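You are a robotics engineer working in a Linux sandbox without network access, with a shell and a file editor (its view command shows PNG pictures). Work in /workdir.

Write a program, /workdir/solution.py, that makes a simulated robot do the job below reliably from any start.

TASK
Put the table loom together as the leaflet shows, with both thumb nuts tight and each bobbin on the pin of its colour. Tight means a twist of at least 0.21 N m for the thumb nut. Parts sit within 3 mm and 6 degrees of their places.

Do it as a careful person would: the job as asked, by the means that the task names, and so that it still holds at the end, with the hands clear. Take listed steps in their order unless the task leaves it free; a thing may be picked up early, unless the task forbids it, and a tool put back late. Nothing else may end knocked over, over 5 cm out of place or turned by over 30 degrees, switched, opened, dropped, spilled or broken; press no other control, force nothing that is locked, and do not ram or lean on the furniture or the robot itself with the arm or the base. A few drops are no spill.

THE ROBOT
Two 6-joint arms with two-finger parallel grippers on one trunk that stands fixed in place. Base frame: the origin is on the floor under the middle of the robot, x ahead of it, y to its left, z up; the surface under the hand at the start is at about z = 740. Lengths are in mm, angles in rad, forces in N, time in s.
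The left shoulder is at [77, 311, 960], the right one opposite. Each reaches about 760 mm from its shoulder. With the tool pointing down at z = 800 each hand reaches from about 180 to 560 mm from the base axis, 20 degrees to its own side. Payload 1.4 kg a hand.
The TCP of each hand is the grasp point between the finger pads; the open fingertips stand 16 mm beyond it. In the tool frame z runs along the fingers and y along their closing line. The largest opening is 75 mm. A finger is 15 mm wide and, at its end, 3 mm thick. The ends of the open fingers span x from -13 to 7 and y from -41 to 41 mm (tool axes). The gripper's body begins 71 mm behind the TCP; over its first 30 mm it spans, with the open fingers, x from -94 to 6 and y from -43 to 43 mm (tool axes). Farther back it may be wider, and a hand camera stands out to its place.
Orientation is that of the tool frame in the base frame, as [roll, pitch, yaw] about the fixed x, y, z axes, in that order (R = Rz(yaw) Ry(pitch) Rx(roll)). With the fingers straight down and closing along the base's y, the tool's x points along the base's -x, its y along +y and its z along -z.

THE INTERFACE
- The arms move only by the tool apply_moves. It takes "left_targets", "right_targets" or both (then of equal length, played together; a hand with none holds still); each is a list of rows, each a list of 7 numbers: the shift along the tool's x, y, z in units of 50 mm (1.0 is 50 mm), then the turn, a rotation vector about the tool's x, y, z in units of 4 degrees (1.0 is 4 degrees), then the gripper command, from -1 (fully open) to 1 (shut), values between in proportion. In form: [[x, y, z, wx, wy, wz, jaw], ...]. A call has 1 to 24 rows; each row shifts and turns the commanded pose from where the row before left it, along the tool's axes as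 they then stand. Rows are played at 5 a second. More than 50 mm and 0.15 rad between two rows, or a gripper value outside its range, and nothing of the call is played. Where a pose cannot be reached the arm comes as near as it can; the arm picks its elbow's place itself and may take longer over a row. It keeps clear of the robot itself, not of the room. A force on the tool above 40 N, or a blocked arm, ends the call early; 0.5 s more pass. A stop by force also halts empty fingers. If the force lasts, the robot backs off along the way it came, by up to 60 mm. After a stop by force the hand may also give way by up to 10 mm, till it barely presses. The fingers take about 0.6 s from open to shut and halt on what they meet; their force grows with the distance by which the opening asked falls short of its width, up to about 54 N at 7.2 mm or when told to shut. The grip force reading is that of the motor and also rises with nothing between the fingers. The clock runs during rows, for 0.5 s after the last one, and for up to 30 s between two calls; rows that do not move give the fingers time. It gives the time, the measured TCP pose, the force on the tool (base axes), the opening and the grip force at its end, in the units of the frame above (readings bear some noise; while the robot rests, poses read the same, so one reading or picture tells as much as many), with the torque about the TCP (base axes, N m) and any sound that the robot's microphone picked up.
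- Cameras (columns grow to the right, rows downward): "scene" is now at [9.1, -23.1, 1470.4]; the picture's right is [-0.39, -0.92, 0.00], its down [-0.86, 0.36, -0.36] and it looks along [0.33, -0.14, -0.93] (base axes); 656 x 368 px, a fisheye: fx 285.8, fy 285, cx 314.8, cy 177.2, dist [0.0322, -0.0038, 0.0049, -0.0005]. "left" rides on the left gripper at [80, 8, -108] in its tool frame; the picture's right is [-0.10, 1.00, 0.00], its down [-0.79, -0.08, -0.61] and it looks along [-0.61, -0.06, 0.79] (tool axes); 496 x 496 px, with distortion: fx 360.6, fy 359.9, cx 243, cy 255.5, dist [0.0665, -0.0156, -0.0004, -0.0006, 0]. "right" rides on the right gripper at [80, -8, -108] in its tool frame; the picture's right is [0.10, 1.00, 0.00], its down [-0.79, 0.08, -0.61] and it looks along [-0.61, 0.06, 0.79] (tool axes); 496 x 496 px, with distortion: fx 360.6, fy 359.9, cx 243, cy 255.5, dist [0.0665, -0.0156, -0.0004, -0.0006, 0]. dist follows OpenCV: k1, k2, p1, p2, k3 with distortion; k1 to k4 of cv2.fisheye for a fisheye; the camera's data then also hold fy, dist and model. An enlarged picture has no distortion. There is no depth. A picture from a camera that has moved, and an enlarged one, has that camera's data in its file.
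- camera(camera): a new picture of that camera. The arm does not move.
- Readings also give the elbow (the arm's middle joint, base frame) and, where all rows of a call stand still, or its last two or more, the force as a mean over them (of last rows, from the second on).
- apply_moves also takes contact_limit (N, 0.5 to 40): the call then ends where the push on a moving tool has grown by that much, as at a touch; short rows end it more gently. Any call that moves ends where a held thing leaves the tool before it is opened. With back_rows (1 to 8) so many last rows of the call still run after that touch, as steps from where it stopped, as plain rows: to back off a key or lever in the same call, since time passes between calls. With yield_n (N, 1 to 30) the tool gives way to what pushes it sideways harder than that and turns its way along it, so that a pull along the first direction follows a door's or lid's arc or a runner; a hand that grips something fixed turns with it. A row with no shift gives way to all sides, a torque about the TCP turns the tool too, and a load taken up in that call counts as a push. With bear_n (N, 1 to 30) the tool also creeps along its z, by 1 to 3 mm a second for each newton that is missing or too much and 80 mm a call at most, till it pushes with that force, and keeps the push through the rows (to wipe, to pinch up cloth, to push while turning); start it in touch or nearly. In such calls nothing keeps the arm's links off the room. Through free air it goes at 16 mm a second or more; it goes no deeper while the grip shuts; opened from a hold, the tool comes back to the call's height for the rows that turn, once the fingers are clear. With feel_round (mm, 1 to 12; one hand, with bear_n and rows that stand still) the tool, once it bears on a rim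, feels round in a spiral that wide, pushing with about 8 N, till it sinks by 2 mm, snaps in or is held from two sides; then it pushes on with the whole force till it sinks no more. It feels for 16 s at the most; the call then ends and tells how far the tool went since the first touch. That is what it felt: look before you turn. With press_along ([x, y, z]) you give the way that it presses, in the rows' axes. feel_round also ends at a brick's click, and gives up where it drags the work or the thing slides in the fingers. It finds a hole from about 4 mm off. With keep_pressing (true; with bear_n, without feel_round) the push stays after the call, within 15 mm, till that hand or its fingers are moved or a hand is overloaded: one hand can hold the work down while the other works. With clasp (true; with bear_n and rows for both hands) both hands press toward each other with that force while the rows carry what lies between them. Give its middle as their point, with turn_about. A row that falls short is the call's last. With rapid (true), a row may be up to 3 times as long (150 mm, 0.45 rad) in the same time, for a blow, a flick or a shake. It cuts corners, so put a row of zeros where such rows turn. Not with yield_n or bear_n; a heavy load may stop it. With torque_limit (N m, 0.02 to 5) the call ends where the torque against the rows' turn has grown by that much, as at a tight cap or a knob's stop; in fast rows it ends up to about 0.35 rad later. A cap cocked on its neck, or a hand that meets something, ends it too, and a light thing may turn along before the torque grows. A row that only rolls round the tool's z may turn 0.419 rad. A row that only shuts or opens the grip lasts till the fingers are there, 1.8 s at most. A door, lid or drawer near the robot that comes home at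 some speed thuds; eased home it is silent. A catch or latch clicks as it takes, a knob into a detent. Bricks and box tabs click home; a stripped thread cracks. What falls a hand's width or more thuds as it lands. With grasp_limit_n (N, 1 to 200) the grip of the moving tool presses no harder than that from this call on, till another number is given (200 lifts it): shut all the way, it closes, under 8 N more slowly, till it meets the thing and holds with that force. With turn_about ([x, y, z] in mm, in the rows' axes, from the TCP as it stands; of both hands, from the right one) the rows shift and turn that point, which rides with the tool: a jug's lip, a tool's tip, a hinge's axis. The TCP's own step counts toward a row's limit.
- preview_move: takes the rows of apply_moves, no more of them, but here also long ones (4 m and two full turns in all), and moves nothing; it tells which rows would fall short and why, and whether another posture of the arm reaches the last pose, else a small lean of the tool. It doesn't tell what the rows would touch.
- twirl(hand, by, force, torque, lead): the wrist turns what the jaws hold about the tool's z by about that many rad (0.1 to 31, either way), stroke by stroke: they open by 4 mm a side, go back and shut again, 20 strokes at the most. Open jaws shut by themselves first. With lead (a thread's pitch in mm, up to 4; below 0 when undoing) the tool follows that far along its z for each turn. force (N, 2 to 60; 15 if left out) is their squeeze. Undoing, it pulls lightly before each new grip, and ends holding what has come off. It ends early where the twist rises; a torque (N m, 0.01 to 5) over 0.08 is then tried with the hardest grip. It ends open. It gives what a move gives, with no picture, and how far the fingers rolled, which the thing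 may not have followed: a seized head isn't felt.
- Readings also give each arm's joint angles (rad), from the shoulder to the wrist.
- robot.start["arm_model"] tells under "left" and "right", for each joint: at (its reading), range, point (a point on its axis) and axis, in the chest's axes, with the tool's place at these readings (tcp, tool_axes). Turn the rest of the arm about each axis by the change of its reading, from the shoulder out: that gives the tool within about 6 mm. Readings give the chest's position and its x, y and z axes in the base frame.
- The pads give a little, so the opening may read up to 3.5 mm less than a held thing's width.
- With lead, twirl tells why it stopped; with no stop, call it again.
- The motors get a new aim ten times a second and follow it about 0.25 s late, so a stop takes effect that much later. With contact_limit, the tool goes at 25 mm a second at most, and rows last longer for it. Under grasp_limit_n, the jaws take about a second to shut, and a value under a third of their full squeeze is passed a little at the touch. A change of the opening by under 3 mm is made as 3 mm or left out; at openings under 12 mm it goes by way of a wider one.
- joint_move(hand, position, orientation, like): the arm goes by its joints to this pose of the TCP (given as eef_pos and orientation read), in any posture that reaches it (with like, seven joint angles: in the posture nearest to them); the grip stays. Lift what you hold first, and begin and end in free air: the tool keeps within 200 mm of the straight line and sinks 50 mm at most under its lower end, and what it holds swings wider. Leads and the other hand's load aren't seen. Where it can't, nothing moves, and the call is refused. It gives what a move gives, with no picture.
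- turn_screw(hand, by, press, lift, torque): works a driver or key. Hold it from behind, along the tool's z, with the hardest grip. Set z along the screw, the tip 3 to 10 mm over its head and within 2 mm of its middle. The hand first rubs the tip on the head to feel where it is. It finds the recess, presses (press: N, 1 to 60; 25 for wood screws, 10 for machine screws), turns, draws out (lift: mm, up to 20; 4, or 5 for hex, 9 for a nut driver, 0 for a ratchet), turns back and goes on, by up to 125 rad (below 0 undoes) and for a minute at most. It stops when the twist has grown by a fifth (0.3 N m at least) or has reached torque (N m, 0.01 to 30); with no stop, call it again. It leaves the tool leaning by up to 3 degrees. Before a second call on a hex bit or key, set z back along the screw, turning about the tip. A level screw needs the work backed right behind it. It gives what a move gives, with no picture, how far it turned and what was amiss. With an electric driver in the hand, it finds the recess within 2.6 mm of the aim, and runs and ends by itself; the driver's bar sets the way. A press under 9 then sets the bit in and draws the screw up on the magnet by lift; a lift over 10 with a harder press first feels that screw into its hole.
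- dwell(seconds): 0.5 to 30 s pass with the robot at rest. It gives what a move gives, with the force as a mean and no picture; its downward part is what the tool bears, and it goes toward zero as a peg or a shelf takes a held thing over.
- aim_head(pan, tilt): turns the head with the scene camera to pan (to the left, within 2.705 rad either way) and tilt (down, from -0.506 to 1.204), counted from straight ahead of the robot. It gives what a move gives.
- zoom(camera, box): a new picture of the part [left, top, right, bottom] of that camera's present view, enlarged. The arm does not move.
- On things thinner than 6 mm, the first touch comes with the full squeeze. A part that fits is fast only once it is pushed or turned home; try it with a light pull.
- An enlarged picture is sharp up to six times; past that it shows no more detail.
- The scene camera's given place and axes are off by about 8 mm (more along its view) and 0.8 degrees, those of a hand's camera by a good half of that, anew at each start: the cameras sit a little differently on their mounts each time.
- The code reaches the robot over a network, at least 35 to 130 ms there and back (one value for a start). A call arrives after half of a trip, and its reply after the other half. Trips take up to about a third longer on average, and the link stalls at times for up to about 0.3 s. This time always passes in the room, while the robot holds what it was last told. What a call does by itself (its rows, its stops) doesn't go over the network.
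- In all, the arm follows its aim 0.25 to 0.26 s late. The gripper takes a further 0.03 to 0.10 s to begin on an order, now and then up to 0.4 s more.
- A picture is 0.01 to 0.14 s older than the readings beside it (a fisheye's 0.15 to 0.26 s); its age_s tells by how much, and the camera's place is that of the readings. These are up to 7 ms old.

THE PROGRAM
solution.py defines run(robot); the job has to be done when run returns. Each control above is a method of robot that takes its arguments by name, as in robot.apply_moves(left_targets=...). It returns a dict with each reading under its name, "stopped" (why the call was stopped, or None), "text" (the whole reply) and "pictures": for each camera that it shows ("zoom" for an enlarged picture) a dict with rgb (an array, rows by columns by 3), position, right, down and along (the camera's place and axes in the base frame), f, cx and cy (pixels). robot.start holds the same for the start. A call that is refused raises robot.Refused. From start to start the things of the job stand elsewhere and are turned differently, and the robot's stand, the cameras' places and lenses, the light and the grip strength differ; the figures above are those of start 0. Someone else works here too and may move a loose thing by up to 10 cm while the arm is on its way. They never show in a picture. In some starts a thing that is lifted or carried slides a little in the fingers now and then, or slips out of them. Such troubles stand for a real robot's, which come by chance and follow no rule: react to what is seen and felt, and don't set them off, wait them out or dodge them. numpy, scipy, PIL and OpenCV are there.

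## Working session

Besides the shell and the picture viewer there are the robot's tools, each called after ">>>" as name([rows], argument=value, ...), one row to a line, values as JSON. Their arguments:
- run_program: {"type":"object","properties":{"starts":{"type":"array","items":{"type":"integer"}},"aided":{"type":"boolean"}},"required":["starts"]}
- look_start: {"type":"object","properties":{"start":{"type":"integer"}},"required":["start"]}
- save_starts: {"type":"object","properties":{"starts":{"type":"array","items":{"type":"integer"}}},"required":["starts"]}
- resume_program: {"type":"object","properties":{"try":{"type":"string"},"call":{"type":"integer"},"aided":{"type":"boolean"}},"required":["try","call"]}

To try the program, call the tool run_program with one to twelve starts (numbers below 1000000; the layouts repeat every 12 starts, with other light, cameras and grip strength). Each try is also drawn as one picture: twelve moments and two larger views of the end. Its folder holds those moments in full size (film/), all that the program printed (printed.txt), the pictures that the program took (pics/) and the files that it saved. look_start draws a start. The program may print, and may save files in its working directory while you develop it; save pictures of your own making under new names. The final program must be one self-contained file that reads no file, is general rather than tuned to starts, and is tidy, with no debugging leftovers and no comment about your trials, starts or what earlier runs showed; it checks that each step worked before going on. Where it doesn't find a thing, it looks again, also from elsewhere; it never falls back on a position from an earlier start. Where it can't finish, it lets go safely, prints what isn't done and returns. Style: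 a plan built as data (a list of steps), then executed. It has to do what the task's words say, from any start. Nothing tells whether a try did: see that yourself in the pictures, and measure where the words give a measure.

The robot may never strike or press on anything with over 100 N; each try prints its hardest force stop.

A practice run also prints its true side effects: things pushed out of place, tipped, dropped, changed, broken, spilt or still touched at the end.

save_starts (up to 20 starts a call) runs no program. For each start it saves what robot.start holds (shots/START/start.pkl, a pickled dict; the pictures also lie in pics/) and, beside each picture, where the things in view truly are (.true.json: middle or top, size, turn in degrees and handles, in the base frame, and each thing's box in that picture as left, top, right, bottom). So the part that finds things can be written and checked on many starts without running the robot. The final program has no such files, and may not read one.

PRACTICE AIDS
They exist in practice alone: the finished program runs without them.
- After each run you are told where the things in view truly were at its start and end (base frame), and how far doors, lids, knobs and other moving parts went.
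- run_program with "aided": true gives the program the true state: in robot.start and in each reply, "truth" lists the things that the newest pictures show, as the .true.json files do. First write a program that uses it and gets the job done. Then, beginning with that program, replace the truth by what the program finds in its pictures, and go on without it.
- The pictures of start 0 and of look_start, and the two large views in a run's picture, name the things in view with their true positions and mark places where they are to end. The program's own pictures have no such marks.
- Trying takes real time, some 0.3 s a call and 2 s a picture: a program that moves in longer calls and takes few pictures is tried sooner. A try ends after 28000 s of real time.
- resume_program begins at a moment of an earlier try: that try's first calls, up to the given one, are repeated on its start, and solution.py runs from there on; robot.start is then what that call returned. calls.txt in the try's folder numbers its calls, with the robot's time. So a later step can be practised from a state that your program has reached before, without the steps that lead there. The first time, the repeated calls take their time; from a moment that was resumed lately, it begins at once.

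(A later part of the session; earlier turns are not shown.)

```bash
cd /workdir; cat src/10_geom* src/20_shape* src/25_parts*
```

```text
import itertools

import cv2
import numpy as np
from scipy.spatial import ConvexHull
from scipy.spatial.transform import Rotation

# ---------------------------------------------------------------------------
# Rigid motions (mm and rad)
# ---------------------------------------------------------------------------

DEG = np.pi / 180
EX, EY, EZ = np.eye(3)


def unit(v):
    v = np.asarray(v, float)
    return v / np.maximum(np.linalg.norm(v, axis=-1, keepdims=True), 1e-12)


def skew(v):
    return np.array([[0, -v[2], v[1]], [v[2], 0, -v[0]], [-v[1], v[0], 0.0]])


def rot(w):
    """The matrix of a rotation vector."""
    angle = np.linalg.norm(w)
    if angle < 1e-12:
        return np.eye(3)
    k = skew(np.asarray(w) / angle)
    return np.eye(3) + np.sin(angle) * k + (1 - np.cos(angle)) * k @ k


def rotvec(r):
    """The rotation vector of a matrix."""
    v = np.array([r[2, 1] - r[1, 2], r[0, 2] - r[2, 0], r[1, 0] - r[0, 1]]) / 2
    sin, cos = np.linalg.norm(v), (np.trace(r) - 1) / 2
    if cos < -0.9:
        return Rotation.from_matrix(r).as_rotvec()
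    return v * (np.arctan2(sin, cos) / sin) if sin > 1e-12 else v


def pose(p=(0, 0, 0), r=None):
    m = np.eye(4)
    m[:3, 3] = p
    if r is not None:
        m[:3, :3] = r
    return m


def flat(x, y, z, yaw=0.0):
    """An upright pose."""
    return pose((x, y, z), rot(EZ * yaw))


def inv(m):
    return pose(-m[:3, :3].T @ m[:3, 3], m[:3, :3].T)


def apply(m, points):
    return np.asarray(points, float) @ m[:3, :3].T + m[:3, 3]


def nudge(m, step):
    """A pose shifted by step[:3] and turned by step[3:] about its own origin, in its parent's axes."""
    return pose(m[:3, 3] + step[:3], rot(step[3:]) @ m[:3, :3])


def gap(a, b):
    """The step that nudges pose a to pose b."""
    return np.r_[b[:3, 3] - a[:3, 3], rotvec(b[:3, :3] @ a[:3, :3].T)]


def shifted(m, shift):
    return pose(m[:3, 3] + shift, m[:3, :3])


def raised(m, height):
    return shifted(m, EZ * height)


def turned(m, centre, w):
    """A pose turned by the rotation vector w about a point."""
    r = rot(w)
    return pose(centre + r @ (m[:3, 3] - centre), r @ m[:3, :3])


def heading(m):
    return np.arctan2(m[1, 0], m[0, 0])


def lean_of(m):
    """The angle between a pose's z axis and the vertical."""
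    return np.arccos(np.clip(m[2, 2], -1, 1))


def wrap(angle, period=2 * np.pi):
    return (angle + period / 2) % period - period / 2


def spread(shift, turn):
    """A pose covariance from standard deviations in mm and degrees."""
    return np.diag(np.r_[np.ones(3) * shift, np.ones(3) * np.asarray(turn) * DEG] ** 2)


# ---------------------------------------------------------------------------
# Shapes: edges to look for in pictures, and convex solids that hide and collide
# ---------------------------------------------------------------------------

class Shape:
    SPACING = 1.0

    def __init__(self):
        self.edges = []     # rows of: point, tangent, two face normals, way to the darker side, weight, rounding
        self.tubes = []     # rows of: point on the axis, axis, radius, slope, weight
        self.solids = []    # rows of planes: normal, offset
        self.corners = []

    def line(self, a, b, n1, n2=None, dark=(0, 0, 0), weight=1.0, trim=1.0, rounding=0.0):
        a, b = np.array(a, float), np.array(b, float)
        length = np.linalg.norm(b - a)
        along = (b - a) / length
        trim = min(trim, length / 3)
        for s in np.linspace(trim, length - trim, max(1, round((length - 2 * trim) / self.SPACING) + 1)):
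            self.edges.append([*(a + s * along), *along, *n1, *(n1 if n2 is None else n2), *dark, weight, rounding])

    def ring(self, centre, axis, radius, n1, n2=None, dark=0, weight=1.0):
        """A circle; its face normals are given as (outward, along the axis), its darker side as outward."""
        u = unit(np.cross(axis, EX if abs(axis[0]) < 0.9 else EY))
        v = np.cross(axis, u)
        n2 = n1 if n2 is None else n2
        for a in np.linspace(0, 2 * np.pi, round(2 * np.pi * radius / self.SPACING), endpoint=False):
            out = u * np.cos(a) + v * np.sin(a)
            self.edges.append([*(centre + radius * out), *np.cross(axis, out), *(n1[0] * out + n1[1] * axis),
                               *(n2[0] * out + n2[1] * axis), *(dark * out), weight, 0])

    def solid(self, points):
        points = np.array(points, float)
        planes = ConvexHull(points).equations
        planes = planes[np.unique(planes.round(4), axis=0, return_index=True)[1]]
        self.solids.append(planes)
        self.corners.extend(points)

    def block(self, xs, ys, zs):
        self.solid(list(itertools.product(xs, ys, zs)))

    def prism(self, outline, half, skip=(), rounding=0.9):
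        """The edges of an anticlockwise outline in (x, z), drawn out from y = -half to half."""
        points = np.array([(x, 0, z) for x, z in outline], float)
        normals = unit(np.cross(np.roll(points, -1, 0) - points, -EY))
        for i, (a, b) in enumerate(zip(points, np.roll(points, -1, 0))):
            if i not in skip:
                for side in (-1, 1):
                    self.line(a + side * half * EY, b + side * half * EY, normals[i], side * EY, rounding=rounding)
            if i not in skip and (i - 1) % len(points) not in skip:
                outer = normals[i - 1] @ (b - a) < 0
                self.line(a - half * EY, a + half * EY, normals[i - 1], normals[i], rounding=rounding * outer)

    def pocket(self, x, y, z, half_x, half_y):
        """The rim of a dark rectangular hole in a top face."""
        for side in (-1, 1):
            self.line((x - half_x, y + side * half_y, z), (x + half_x, y + side * half_y, z), EZ, dark=-side * EY)
            self.line((x + side * half_x, y - half_y, z), (x + side * half_x, y + half_y, z), EZ, dark=-side * EX)

    def lathe(self, origin, axis, profile, rings=(), bare=(), weight=1.0):
        """A turned part from (height, radius) pairs; rings names the corners that show as edges."""
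        origin = np.array(origin, float)
        points = np.array([(profile[0][0], 0), *profile, (profile[-1][0], 0)], float)
        steps = np.diff(points, axis=0)
        normals = unit(steps * (1, -1))
        for i in rings:
            self.ring(origin + profile[i][0] * axis, axis, profile[i][1], normals[i], normals[i + 1], weight=weight)
        u = unit(np.cross(axis, EX if abs(axis[0]) < 0.9 else EY))
        round_ = [rot(axis * a) @ u for a in np.arange(12) * np.pi / 6]
        for i, ((h0, r0), (h1, r1)) in enumerate(zip(profile, profile[1:])):
            if h1 - h0 < 0.5:
                continue
            self.solid([origin + h * axis + r * out for h, r in ((h0, r0), (h1, r1)) for out in round_])
            slope = (r1 - r0) / (h1 - h0)
            for h in np.arange(h0 + 0.7, h1 - 0.6, self.SPACING) if i not in bare else ():
                self.tubes.append([*(origin + h * axis), *axis, r0 + slope * (h - h0), slope, weight])

    def finish(self):
        self.edges = np.array(self.edges, float).reshape(-1, 17)
        self.tubes = np.array(self.tubes, float).reshape(-1, 9)
        most = max(len(s) for s in self.solids)
        self.solids = np.array([np.vstack([s, np.repeat(s[:1], most - len(s), 0)]) for s in self.solids])
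        self.corners = np.array(self.corners)
        self.low, self.high = self.corners.min(0), self.corners.max(0)
        self.middle = (self.low + self.high) / 2
        self.radius = np.linalg.norm(self.corners - self.middle, axis=1).max()
        return self

    def outline(self, eye):
        """Points, tangents, darker sides and weights of the edges that face an eye."""
        points, tangents, first, second, dark, weight, rounding = np.split(self.edges, [3, 6, 9, 12, 15, 16], axis=1)
        sight = unit(eye - points)
        facing = np.array([(sight * first).sum(1), (sight * second).sum(1)])
        rim = unit(np.cross(tangents, sight))
        rim *= np.sign((rim * (first + second)).sum(1, keepdims=True))
        out = np.where(facing.min(0)[:, None] > 0.1, unit(first + second), rim)
        found = [np.hstack([points + rounding * (out - first - second), tangents, dark, weight])[facing.max(0) > 0.06]]
        if len(self.tubes):
            centre, axis, radius, slope, weight = np.split(self.tubes, [3, 6, 7, 8], axis=1)
            height = ((eye - centre) * axis).sum(1, keepdims=True)
            across = eye - centre - height * axis
            cos = (radius + slope * height) / np.maximum(np.linalg.norm(across, axis=1, keepdims=True), 1e-6)
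            sin = np.sqrt(np.maximum(1 - cos ** 2, 0))
            for side in (-1, 1):
                out = cos * unit(across) + side * sin * np.cross(axis, unit(across))
                rows = np.hstack([centre + radius * out, unit(axis + slope * out), 0 * out, weight])
                found.append(rows[np.abs(cos[:, 0]) < 0.9])
        return np.split(np.vstack(found), [3, 6, 9], axis=1)

    def hides(self, eye, points, grow):
        """Which points are hidden from an eye by the solids, grown by a margin."""
        rays = points - eye
        length = np.linalg.norm(rays, axis=1)
        nearest = np.clip(rays @ (self.middle - eye) / length ** 2, 0, 1)
        near = np.linalg.norm(eye + nearest[:, None] * rays - self.middle, axis=1) < self.radius + max(grow, 0)
        hidden = np.zeros(len(points), bool)
        if near.any():
            normals = self.solids[..., :3]
            start = (normals @ eye + self.solids[..., 3] - grow)[..., None]
            rate = normals @ rays[near].T
            rate[np.abs(rate) < 1e-9] = 1e-9
            cross = -start / rate
            enter = np.where(rate < 0, cross, 0).max(1).clip(0)
            leave = np.where(rate > 0, cross, 1).min(1).clip(max=1)
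            hidden[near] = (enter < leave).any(0)
        return hidden

    def distance(self, points):
        """A lower bound of each point's distance from the solids; below zero inside."""
        return (self.solids[..., :3] @ points.T + self.solids[..., 3:]).max(1).min(0)


# The loom's measures. Each part's origin is the middle of its underside, a roller's its centre.
TABLE_Z = 740.0
TRAY_FLOOR = 3.6
BOARD_TOP = 22.0
FRAME_X, SIDE_Y = 25.0, 75.0
TENON = 14.0
SIDE_TOP, STUD_TOP = 84.0, 106.0
NOTCH_X, NOTCH_DEPTH, AXLE = 60.0, 19.0, 6.0
PIN_X, PIN_YS, PIN_TOP = -100.0, (78.0, 36.0, -6.0), 52.0
COMB_Y = -64.0


def board_shape():
    s = Shape()
    s.prism([(-125, 0), (125, 0), (125, BOARD_TOP), (-125, BOARD_TOP)], 100, skip=(0,))
    for side in (-1, 1):
        s.line((side * 125, -100, 0), (side * 125, 100, 0), side * EX, weight=0.3)
        s.line((-125, side * 100, 0), (125, side * 100, 0), side * EY, weight=0.3)
        for end in (-1, 1):
            s.pocket(FRAME_X + end * 50, side * SIDE_Y, BOARD_TOP, 15.4, 8.3)
    s.block((-125, 125), (-100, 100), (0, BOARD_TOP))
    s.pocket(FRAME_X, 0, BOARD_TOP, 5.3, 60.3)
    s.pocket(PIN_X, COMB_Y, BOARD_TOP, 6.3, 22.4)
    for y in PIN_YS:
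        s.ring(np.array([PIN_X, y, BOARD_TOP + 0.2]), EZ, 18, (0, 1))
        s.lathe((PIN_X, y, 0), EZ, [(BOARD_TOP, 3), (PIN_TOP - 1.5, 3), (PIN_TOP, 1.5)], bare=(1,), weight=0.6)
    return s.finish()


def side_shape():
    s = Shape()
    floor = SIDE_TOP - NOTCH_DEPTH
    half = [(35, TENON), (35, 0), (65, 0), (65, TENON), (85, TENON), (85, SIDE_TOP), (68.2, SIDE_TOP), (68.2, floor),
            (51.8, floor), (51.8, SIDE_TOP)]
    s.prism(half + [(-x, z) for x, z in half[::-1]], 8)
    s.block((-85, 85), (-8, 8), (TENON, floor))
    s.block((-51.8, 51.8), (-8, 8), (TENON, SIDE_TOP))
    s.lathe((0, 0, 0), EZ, [(SIDE_TOP, 3), (STUD_TOP - 1.5, 3), (STUD_TOP, 1.5)], bare=(1,), weight=0.6)
    for end in (-1, 1):
        s.block((end * 68.2, end * 85), (-8, 8), (TENON, SIDE_TOP))
        s.block((end * 35, end * 65), (-8, 8), (0, TENON + 1))
        s.lathe((end * 34, 0, 0), EZ, [(SIDE_TOP, 3), (SIDE_TOP + 7, 3), (SIDE_TOP + 8, 2)], rings=(0,), bare=(1,))
    return s.finish()


def rail_shape():
    s = Shape()
    s.prism([(-85, 0), (85, 0), (85, 12), (-85, 12)], 9)
    s.block((-85, 85), (-9, 9), (0, 12))
    for x in (-34, 0, 34):
        s.ring(np.array([x, 0, 12.0]), EZ, 3.3, (0, 1), dark=-1)
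    return s.finish()


def heddle_shape():
    s = Shape()
    s.prism([(-60, 0), (60, 0), (60, 118), (-60, 118)], 5)
    s.block((-60, 60), (-5, 5), (0, 118))
    window = [(-51, 26.3), (51, 26.3), (51, 100.3), (-51, 100.3)]
    for side, (a, b) in itertools.product((-1, 1), zip(window, np.roll(window, 1, 0))):
        s.line((a[0], side * 5, a[1]), (b[0], side * 5, b[1]), side * EY, weight=0.3)
    return s.finish()


def roller_shape():
    s = Shape()
    half = [(64, 16.3), (64, AXLE), (86, AXLE), (86, 11.7), (96, 11.7), (99, 9)]
    s.lathe((0, 0, 0), EX, [(-h, r) for h, r in half[::-1]] + half, rings=(0, 2, 3, 4, 5, 6, 7, 8, 9, 11))
    for end in (-1, 1):
        s.ring(EX * end * 55, EX, 16.3, (1, 0))
    return s.finish()


def bobbin_shape():
    s = Shape()
    s.lathe((0, 0, 0), EZ, [(0, 14.1), (4.2, 14.1), (4.2, 13.5), (41, 13.5), (41, 14.1), (45, 14.1)], rings=(0, 4, 5))
    s.ring(EZ * 45, EZ, 4.5, (0, 1), dark=-1, weight=0.5)
    return s.finish()


def nut_shape():
    s = Shape()
    s.lathe((0, 0, 0), EZ, [(0, 8), (4, 8), (4, 14.2), (15, 14.2)], rings=(2, 3), bare=(0,))
    s.ring(EZ * 15, EZ, 3.0, (0, 1), dark=-1)
    return s.finish()


def comb_shape():
    s = Shape()
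    s.prism([(-22, 0), (22, 0), (22, 36), (-22, 36)], 6)
    s.block((-22, 22), (-6, 6), (0, 36))
    s.lathe((0, 0, 0), EZ, [(36, 6), (52, 8.8), (84, 9.9), (92, 6.1)], rings=(3,))
    return s.finish()


def tray_shape():
    s = Shape()
    for side in (-1, 1):
        s.line((side * 125, -115, 12), (side * 125, 115, 12), EZ, weight=0.2)
        s.line((-110, side * 130, 12), (110, side * 130, 12), EZ, weight=0.2)
        s.block((side * 120, side * 125), (-130, 130), (0, 14))
        s.block((-125, 125), (side * 125, side * 130), (0, 14))
    s.block((-125, 125), (-130, 130), (0, TRAY_FLOOR))
    return s.finish()


SHAPES = {'board': board_shape(), 'side': side_shape(), 'rail': rail_shape(), 'heddle': heddle_shape(),
          'roller': roller_shape(), 'bobbin': bobbin_shape(), 'nut': nut_shape(), 'comb': comb_shape(),
          'tray': tray_shape()}
```

```bash
cd /workdir; cat src/30_vision* src/40_kin*
```

```text
# ---------------------------------------------------------------------------
# Vision: fit the shapes' edges to the edges in pictures
# ---------------------------------------------------------------------------

class Node:
    """A frame in the world's tree: a thing, a hand or a camera."""

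    def __init__(self, name, local, shape=None, parent=None, cov=None, margin=0.0):
        self.name, self.local, self.shape, self.parent, self.cov = name, local, shape, parent, cov
        self.margin, self.anchor = margin, local

    @property
    def world(self):
        return self.local if self.parent is None else self.parent.world @ self.local

    @property
    def at(self):
        return self.world[:3, 3]

    def rides_on(self, other):
        return self is other or (self.parent is not None and self.parent.rides_on(other))

    def attach(self, parent):
        world = self.world
        self.parent = parent
        self.anchor = self.local = world if parent is None else inv(parent.world) @ world


class Picture:
    """An enlarged picture (it has no distortion) and the node of the camera that took it."""
    BINS = 8

    def __init__(self, data, camera):
        self.camera = camera
        self.rgb = np.asarray(data['rgb'])
        self.f, self.centre = data['f'], np.array([data['cx'], data['cy']])
        self.size = np.array(self.rgb.shape[1::-1])
        self.tone = cv2.GaussianBlur(np.log(self.rgb.astype(np.float32) + 40), (0, 0), 0.7)
        self.maps = {}

    def project(self, points):
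        """Pixels and camera coordinates of points in the world."""
        c = apply(inv(self.camera.world), points)
        return self.centre + self.f * c[..., :2] / np.maximum(c[..., 2:], 1e-3), c

    def rays(self, pixels):
        flat_ = (np.asarray(pixels, float) - self.centre) / self.f
        return unit(np.concatenate([flat_, np.ones_like(flat_[..., :1])], -1)) @ self.camera.world[:3, :3].T

    def inside(self, pixels, border=2):
        return ((pixels > border) & (pixels < self.size - 1 - border)).all(-1)

    def shows(self, node):
        c = apply(inv(self.camera.world), apply(node.world, node.shape.middle))
        edge = np.abs(self.centre + self.f * c[:2] / max(c[2], 1) - self.size / 2) - self.size / 2
        return c[2] > -node.shape.radius and (edge * max(c[2], 1) / self.f).max() < 1.3 * node.shape.radius

    def sample(self, image, pixels):
        grid = pixels.astype(np.float32).reshape(len(pixels), -1, 2)
        return cv2.remap(image, grid, None, cv2.INTER_LINEAR, borderMode=cv2.BORDER_REPLICATE).reshape(
            *pixels.shape[:-1], -1)

    def nearness(self, width):
        """For each direction of an edge, how near each pixel is to such an edge."""
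        if 'distance' not in self.maps:
            smooth = cv2.GaussianBlur(self.tone, (0, 0), 0.8)
            gx, gy = (cv2.Sobel(smooth, cv2.CV_32F, *d) / 8 for d in ((1, 0), (0, 1)))
            floor = max(0.012, 2.5 * np.median(np.hypot(gx, gy).max(2)))
            angle = np.arctan2(2 * (gx * gy).sum(2), (gx * gx - gy * gy).sum(2)) / 2
            ridge = cv2.Canny((gx * 8000).astype(np.int16), (gy * 8000).astype(np.int16),
                              8000 * floor, 16000 * floor, L2gradient=True) > 0
            self.maps['distance'] = np.array([
                cv2.distanceTransform(np.uint8(~(ridge & (np.abs(wrap(angle - a, np.pi)) < 0.33))), cv2.DIST_L2, 3)
                for a in np.arange(self.BINS) * np.pi / self.BINS])
        if width not in self.maps:
            near = np.exp(-0.5 * (np.minimum(self.maps['distance'], 99) / width) ** 2)
            self.maps[width] = near - 0.6 * np.array([cv2.blur(n, (int(20 + 6 * width),) * 2) for n in near])
        return self.maps[width]


class Probes:
    """The visible edge points of one thing in one picture."""
    PIXEL_NOISE, SHAPE_NOISE = 0.9, 0.6

    def __init__(self, picture, node, blockers, pitch=5.0):
        self.picture, self.node = picture, node
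        eye, world = picture.camera.at, node.world
        points, tangents, dark, weight = node.shape.outline(apply(inv(world), eye))
        there = apply(world, points)
        pixels, c = picture.project(there)
        ahead = picture.project(apply(world, points + tangents * Shape.SPACING))[0] - pixels
        length = np.linalg.norm(ahead, axis=1)
        keep = picture.inside(pixels, 4) & (c[:, 2] > 20) & (length * c[:, 2] > 0.12 * picture.f * Shape.SPACING)
        run = np.cumsum(np.minimum(length * keep, pitch)) // pitch
        keep &= np.diff(run, prepend=-1) > 0
        for other in blockers:
            if keep.any() and other is not node:
                back = inv(other.world)
                keep[keep] = ~other.shape.hides(apply(back, eye), apply(back, there[keep]), other.margin - 0.3)
        if keep.any():
            keep[keep] = ~node.shape.hides(apply(inv(world), eye), points[keep], -0.3)
        self.points, self.weight = points[keep], weight[keep, 0]
        self.noise = np.hypot(self.PIXEL_NOISE, self.SHAPE_NOISE * picture.f / c[keep, 2])
        self.along = unit(ahead[keep])
        self.normal = self.along[:, ::-1] * (-1, 1)
        darker = picture.project(apply(world, points[keep] + dark[keep] * 0.1))[0] - pixels[keep]
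        self.sign = -np.sign(np.round((darker * self.normal).sum(1), 6))
        self.peaks = self.strength = self.miss = None

    def __len__(self):
        return len(self.points)

    def pixels(self):
        return self.picture.project(apply(self.node.world, self.points))[0]

    def slopes(self, free):
        """The points' pixels, and how they move with a nudge of each free node."""
        there = apply(self.node.world, self.points)
        pixels, c = self.picture.project(there)
        axes = self.picture.camera.world[:3, :3].T
        by_point = (axes[:2] - (c[:, :2] / c[:, 2:])[:, :, None] * axes[2]) * (self.picture.f / c[:, 2])[:, None, None]
        slopes = np.zeros((len(c), 2, 6 * len(free)))
        for i, node in enumerate(free):
            share = int(self.node.rides_on(node)) - int(self.picture.camera.rides_on(node))
            if share:
                frame = np.eye(3) if node.parent is None else node.parent.world[:3, :3]
                slopes[..., 6 * i:6 * i + 3] = share * by_point @ frame
                slopes[..., 6 * i + 3:6 * i + 6] = share * np.cross((there - node.at)[:, None], by_point) @ frame
        return pixels, slopes

    def measure(self, reach):
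        """Find the picture's edges across each point, within reach pixels."""
        self.origin = self.pixels()
        steps = np.arange(-reach - 1, reach + 1.01, 0.5)
        grid = (self.origin[:, None, None] + steps[:, None, None] * self.normal[:, None, None]
                + np.arange(-2, 3)[:, None] * self.along[:, None, None])
        strips = self.picture.sample(self.picture.tone, grid)
        change = (strips[:, 2:] - strips[:, :-2]).mean(2)
        size = np.linalg.norm(change, axis=2)
        size[self.sign[:, None] * change.sum(2) < 0] *= 0.1
        left, mid, right = size[:, :-2], size[:, 1:-1], size[:, 2:]
        top = (mid >= left) & (mid > right) & (mid > 0.022) & (mid > 1.8 * np.quantile(size, 0.25, axis=1)[:, None])
        place = steps[2:-2] + 0.25 * (left - right) / np.minimum(left - 2 * mid + right, -1e-9)
        strength = np.where(top, mid, 0)
        order = np.argsort(-strength, axis=1)[:, :4]
        self.peaks = np.take_along_axis(np.where(top, place, 99), order, 1)
        self.strength = np.take_along_axis(strength, order, 1)

    def pull(self, pixels, width):
        """Each point's offset to its likeliest edge, and the trust in it."""
        offset = self.peaks - ((pixels - self.origin) * self.normal).sum(1)[:, None]
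        merit = self.strength / (self.strength + 0.06) / (1 + (offset / width) ** 2) ** 2
        best = merit.argmax(1)[:, None]
        self.miss = np.take_along_axis(offset, best, 1)[:, 0]
        return self.miss, np.take_along_axis(merit, best, 1)[:, 0] * self.weight


class Fit:
    """Moves the free nodes, held by their covariances, till the things' edges lie on those in the pictures."""

    def __init__(self, pictures, things, free, blockers):
        self.pictures, self.things, self.free, self.blockers = pictures, things, free, blockers
        self.prior = [node.local for node in free]
        self.cov = np.zeros((6 * len(free),) * 2)
        for i, node in enumerate(free):
            self.cov[6 * i:6 * i + 6, 6 * i:6 * i + 6] = node.cov
        self.stiffness = np.linalg.inv(self.cov)
        self.probes, self.posterior = [], self.cov
        self.random = np.random.default_rng(0)

    def place(self, locals_):
        for node, local in zip(self.free, locals_):
            node.local = local

    def move(self, step):
        self.place([nudge(node.local, s) for node, s in zip(self.free, step.reshape(-1, 6))])

    def strain(self):
        return np.concatenate([gap(prior, node.local) for prior, node in zip(self.prior, self.free)])

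    def probe(self, pitch=5.0):
        found = (Probes(p, node, self.blockers, pitch) for p in self.pictures for node in self.things)
        self.probes = [p for p in found if len(p)]

    def search(self, count, lead):
        """Draw poses of the leading nodes, narrow in on those near many edges, and return the best few."""
        self.probe(9.0)
        if not self.probes:
            return [np.zeros(len(self.cov))]
        root = np.linalg.cholesky(self.cov)[:, :6 * lead]
        size = root.shape[1]
        thin = max(1, round(sum(map(len, self.probes)) / 260))
        sets = []
        for p in self.probes:
            pixels, slopes = p.slopes(self.free)
            bins = np.round(np.arctan2(p.normal[:, 1], p.normal[:, 0]) / np.pi * Picture.BINS).astype(int)
            sets.append((p.picture, pixels[::thin], slopes[::thin] @ root, bins[::thin] % Picture.BINS,
                         p.weight[::thin] * thin))
        moves = np.vstack([s[2].reshape(-1, size) for s in sets])
        gains, modes = np.linalg.eigh(moves.T @ moves / len(moves))
        gains = np.sqrt(np.maximum(gains, 1e-9))

        def score(draws, width):
            total = -0.7 * (draws ** 2).sum(1)
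            for picture, pixels, slopes, bins, weight in sets:
                at = (slopes.reshape(-1, size) @ draws.T).reshape(len(pixels), 2, -1) + pixels[..., None] + 0.5
                u, v = (at[:, k].astype(np.int32).clip(0, picture.size[k] - 1) for k in (0, 1))
                total += weight @ picture.nearness(width)[bins[:, None], v, u]
            return total

        def distinct(draws, scores, apart, most):
            chosen, open_ = [], np.ones(len(draws), bool)
            seen = draws @ modes * gains
            while open_.any() and len(chosen) < most:
                chosen.append(np.where(open_, scores, -np.inf).argmax())
                open_ &= np.linalg.norm(seen - seen[chosen[-1]], axis=1) > apart
            return draws[chosen]

        widths = [w for w in (12, 8, 5, 3.5, 2.5, 1.7, 1.2) if w < max(gains.max() / 2, 2.6)]
        draws = self.random.normal(size=(4000 if gains.max() > 6 else 1200, size)) * 1.2
        draws[0] = 0
        for width in widths + widths[-1:]:
            kept = distinct(draws, score(draws, width), 0.8 * width, 24)
            jitter = self.random.normal(size=(len(kept), 50, size)) * np.minimum(0.55, 0.55 * width / gains) @ modes.T
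            jitter *= self.random.uniform(0.2, 1.3, (len(kept), 50, 1))
            jitter[:, 0] = 0
            draws = (kept[:, None] + jitter).reshape(-1, size)
        return list(distinct(draws, score(draws, widths[-1]), 2.5, count) @ root.T)

    def refine(self, stages=((7, 2.5), (4, 1.2), (3, 0.7))):
        for reach, width in stages:
            self.probe()
            for p in self.probes:
                p.measure(reach)
            for _ in range(4):
                normal, pull = self.stiffness.copy(), -self.stiffness @ self.strain()
                self.merit = -0.5 * self.strain() @ self.stiffness @ self.strain()
                for p in self.probes:
                    pixels, slopes = p.slopes(self.free)
                    rows = np.einsum('nk,nkj->nj', p.normal, slopes)
                    offset, trust = p.pull(pixels, width)
                    normal += rows.T @ (rows * (trust / p.noise ** 2)[:, None])
                    pull += rows.T @ (offset * trust / p.noise ** 2)
                    self.merit += trust.sum()
                self.move(np.linalg.solve(normal, pull))
        self.posterior = np.linalg.inv(normal)
        return self.merit

    def run(self, count=3, lead=1):
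        tried = []
        for step in self.search(count, lead):
            self.place(self.prior)
            self.move(step)
            tried.append((self.refine(((6, 2.0), (3, 1.0))), [node.local for node in self.free]))
        self.place(max(tried, key=lambda t: t[0])[1])
        self.refine(((4, 1.0), (3, 0.7)))
        return self

    def support(self, *nodes):
        """The share of some things' visible edge points that lie on an edge, and their number."""
        own = [p for p in self.probes if p.node in nodes]
        total = sum(p.weight.sum() for p in own)
        return (sum(p.weight[np.abs(p.miss) < 1.0].sum() for p in own) / total if total else 0.0), total

    def cov_of(self, node):
        i = 6 * self.free.index(node)
        return self.posterior[i:i + 6, i:i + 6]


# ---------------------------------------------------------------------------
# The arm's geometry
# ---------------------------------------------------------------------------

JOINTS = [0, 1, 3, 4, 5, 6]
FINGER_EDGE, FINGER_TIP = 6.3, 15.5


def finger_shape(side):
    """A finger, with its pad in the plane y = 0."""
    s = Shape()
    end, tip, knee, heel = ((FINGER_EDGE, side * y, z) for y, z in ((0, 15.5), (2.6, 15.5), (7.4, -11.2), (21.5, -45)))
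    pad = [(-5.9, 0, 15.5), (-27.2, side * 0.5, -10), (-42.3, side * 1.5, -28)]
    s.line(tip, knee, EX, dark=-side * EY)
    s.line(knee, heel, EX, dark=-side * EY)
    s.line(end, tip, EX, dark=-EZ, weight=3, trim=0.7)
    s.line(end, pad[0], -side * EY, dark=-EZ)
    s.line(pad[0], pad[1], -side * EY, dark=EX, weight=0.5)
    s.line(pad[1], pad[2], -side * EY, dark=EX, weight=0.5)
    waist = (FINGER_EDGE, side * 0.6, -11.2)
    s.solid([end, tip, knee, waist, *pad[:2], (-5.9, side * 2.6, 15.5), (-27.2, side * 5, -10)])
    s.solid([knee, heel, waist, *pad[1:], (-42.3, side * 10, -28),
             *itertools.product((FINGER_EDGE, -60), (side * 3, side * 25), (-62,))])
    return s.finish()


def palm_shape():
    s = Shape()
    s.block((-94, 6), (-46, 46), (-88, -64))
    s.block((0, 12), (-60, 60), (-88, -57))
    s.lathe((-44, 0, 0), EZ, [(-200, 30), (-88, 30)], bare=(0,))
    return s.finish()


def limb_shape(length):
    s = Shape()
    s.lathe((0, 0, 0), EX, [(-35, 45), (length + 35, 45)], bare=(0,))
    return s.finish()


def finger_points():
    """Points on the surface of the finger on the +y side, with its pad in the plane y = 0."""
    points = []
    for z, far, inner, outer in ((FINGER_TIP, -6, 0, 2.6), (10, -10.5, 0, 3.6), (4, -15.5, 0, 4.7), (-3, -21.5, 0, 5.9),
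                                 (-11, -28, 0.5, 7.4), (-20, -36, 1, 11), (-29, -43, 1.5, 15), (-38, -54, 2, 18.5),
                                 (-47, -72, 2.5, 22), (-54, -94, 3, 24), (-63, -94, 3, 25)):
        for x in np.linspace(far, FINGER_EDGE, 2 + int((FINGER_EDGE - far) // (7 if z > -30 else 12))):
            points += [(x, inner, z), (x, outer, z)]
    return np.array(points)


def palm_balls(side):
    """Balls (centre and radius) that cover the gripper's body, the camera and its stalk."""
    balls = [(x, y, -76, 12) for x in np.linspace(-84, -4, 6) for y in np.linspace(-46, 46, 7)
             if x in (-84, -4) or abs(y) == 46 or y == 0]
    balls += [(-44, 0, z, 31) for z in (-110, -135, -160, -185)]
    balls += [(x, side * 8 * (x + 44) / 134, -120, 7) for x in range(-10, 80, 9)]
    balls += [(88, side * 8, -118, 19)]
    return np.array(balls, float)


class Linkage:
    """One arm as its motors read it: a turret, three joints in one plane, a sideways wrist and a roll."""

    def __init__(self, model, chest):
        self.rest = np.array(model['at'])[JOINTS]
        self.limits = np.array(model['range'])[JOINTS]
        self.points = apply(chest, np.array(model['point'])[JOINTS])
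        self.axes = unit(np.array(model['axis'])[JOINTS] @ chest[:3, :3].T)
        self.tool = chest @ pose(model['tcp'], Rotation.from_matrix(np.array(model['tool_axes']).T).as_matrix())
        p, a = self.points, self.axes
        wrist = p[4] + a[4] * ((p[5] - p[4]) @ a[4])
        self.wrist = apply(inv(self.tool), wrist)
        out = unit(np.cross(a[1], EZ))
        self.shoulder = np.array([(p[1] - p[0]) @ out, p[1][2]])
        links = np.array([p[2] - p[1], p[3] - p[2], wrist - p[3]])
        self.lengths = np.hypot(links @ out, links[:, 2])
        self.senses = np.sign([a[0][2], 1, 1, 1, a[4] @ out, a[5] @ self.tool[:3, 2]])
        self.zero = self.rest - self.angles(self.tool[None])[0][0] * self.senses

    def forward(self, q, stretch=(0, 0, 0)):
        """The tool's pose, the joints' places and their axes."""
        m, points, axes = np.eye(4), [], []
        for i, (p, a) in enumerate(zip(self.points, self.axes)):
            if 2 <= i <= 4:
                m = shifted(m, stretch[i - 2] * unit(apply(m, p) - points[-1]))
            points.append(apply(m, p))
            axes.append(m[:3, :3] @ a)
            r = rot(a * (q[i] - self.rest[i]))
            m = m @ pose(p - r @ p, r)
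        return m @ self.tool, np.array(points), np.array(axes)

    def angles(self, tools):
        """For many tool poses: geometric joint angles, reach to spare, and balls that cover the arm."""
        x, z = tools[:, :3, 0], tools[:, :3, 2]
        wrist = tools[:, :3, 3] + tools[:, :3, :3] @ self.wrist
        out = unit((wrist - self.points[0]) * (1, 1, 0))
        normal = np.cross(EZ, out)
        sideways = (z * normal).sum(1)
        link = unit(z - sideways[:, None] * normal)
        hinge = np.cross(link, normal)
        upper, fore, short = self.lengths
        end = wrist - short * link
        u, v = ((end - self.points[0]) * out).sum(1) - self.shoulder[0], self.shoulder[1] - end[:, 2]
        span = np.hypot(u, v)
        bend = np.arccos(np.clip((span ** 2 - upper ** 2 - fore ** 2) / (2 * upper * fore), -1, 1))
        dip = np.arctan2(v, u) - np.arctan2(fore * np.sin(bend), upper + fore * np.cos(bend))
        pitch = np.arctan2(-link[:, 2], (link * out).sum(1))
        angles = np.stack([np.arctan2(out[:, 1], out[:, 0]), dip, bend, pitch - dip - bend,
                           np.arcsin(np.clip(sideways, -1, 1)),
                           np.arctan2((np.cross(-hinge, x) * z).sum(1), (-hinge * x).sum(1))], 1)
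        back = -np.cos(dip + bend)[:, None] * out + np.sin(dip + bend)[:, None] * EZ
        balls = [(wrist + 50 * hinge, 38), (end, 45)] + [(end + d * back, 40) for d in (50, 100, 150, 200, 250)]
        return angles, upper + fore - span, np.stack([np.c_[c, np.full(len(c), r)] for c, r in balls], 1)

    def inverse(self, tools):
        """For many tool poses: joint angles, reach to spare, room to the joints' ends, and the arm's balls."""
        angles, spare, balls = self.angles(tools)
        q = self.zero + angles * self.senses
        return q, spare, np.minimum(q - self.limits[:, 0], self.limits[:, 1] - q).min(1), balls

    def within(self, q):
        """Joint angles kept off their ends, and the elbow off its straight place."""
        low = self.limits[:, 0] + 0.02
        low[2] = self.zero[2] + 0.27
        return np.clip(q, low, self.limits[:, 1] - 0.02)

    def solve(self, tool):
        """Joint angles that give a pose exactly."""
        aim = tool
        for _ in range(3):
            q = self.inverse(aim[None])[0][0]
            aim = nudge(aim, gap(self.forward(q)[0], tool))
        return q


class Calibration:
    """Where the tool truly is at given joint readings: a Kalman filter on the arm's errors, fed by pictures."""
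    OFFSETS, SAG, STRETCH, BASE, TOOL, DRIFT, SLACK = np.split(np.arange(36), [6, 9, 12, 18, 24, 30])
    SPREAD = np.r_[[0.015] * 3, [0.03] * 3, [0.006] * 3, [1.5] * 3, [5] * 3, [0.8 * DEG] * 3, [1] * 3, [0.6 * DEG] * 3,
                   [0.8] * 3, [0.15 * DEG] * 3, 0.002, [0.0007] * 5]

    def __init__(self, link):
        self.link = link
        self.state, self.cov = np.zeros(36), np.diag(self.SPREAD ** 2)
        self.state[self.SAG] = 0.005
        self.sense = np.zeros(6)    # the way that each joint last went, from -1 to 1

    def predict(self, q):
        """The tool's true pose, and how it moves with the errors (the first six: with the joints)."""
        x = self.state
        tool, points, axes = self.link.forward(q)
        masses = np.array([points[2], points[3], apply(tool, (-44, 0, -120))])
        load = np.array([-np.cross(masses[i - 1:] - points[i], EZ).sum(0) @ axes[i] for i in (1, 2, 3)])
        load /= (900, 550, 190)
        true = q + x[self.OFFSETS] + x[self.SLACK] * self.sense + np.r_[0, x[self.SAG] * load, 0, 0]
        tool, points, axes = self.link.forward(true, x[self.STRETCH])
        at, frame, none = tool[:3, 3], tool[:3, :3], np.zeros((3, 3))
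        joints = np.vstack([np.cross(axes, at - points).T, axes.T])
        links = unit(np.diff(points[1:5], axis=0)).T
        slopes = np.hstack([joints, joints[:, 1:4] * load, np.vstack([links, none]),
                            np.block([[np.eye(3), -skew(at - points[0])], [none, np.eye(3)]]),
                            np.block([[frame, none], [none, frame]]), np.eye(6), joints * self.sense])
        return nudge(tool, slopes[:, 12:30] @ x[12:30]), slopes

    def aim(self, goal):
        """The joint readings at which the tool truly has a pose, or comes nearest to it."""
        q = self.link.inverse(goal[None])[0][0] - self.state[self.OFFSETS]
        scale = np.r_[1, 1, 1, 200, 200, 200]
        for _ in range(8):
            q = self.link.within(q)
            tool, slopes = self.predict(q)
            miss, slopes = gap(tool, goal) * scale, slopes[:, :6] * scale[:, None]
            if np.abs(miss).max() < 0.03:
                break
            q = q + np.linalg.solve(slopes.T @ slopes + 20 * np.eye(6), slopes.T @ miss)
        return self.link.within(q)

    def moved(self, change):
        """What holds only for one place fades as the joints move."""
        keep = np.ones(36)
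        keep[self.DRIFT] = 0.95 * np.exp(-np.linalg.norm(change) / 0.8)
        self.state *= keep
        self.cov = self.cov * np.outer(keep, keep) + np.diag((1 - keep ** 2) * self.SPREAD ** 2)

    def doubt(self, q):
        slopes = self.predict(q)[1]
        return slopes @ self.cov @ slopes.T + spread(0.1, 0.03)

    def learn(self, q, seen, cov):
        """Take over a pose and its covariance that a fit has made of the predicted ones."""
        tool, slopes = self.predict(q)
        gain = self.cov @ slopes.T @ np.linalg.inv(self.doubt(q))
        self.cov = self.cov - gain @ (self.doubt(q) - cov) @ gain.T
        self.state = self.state + gain @ gap(tool, seen)
```

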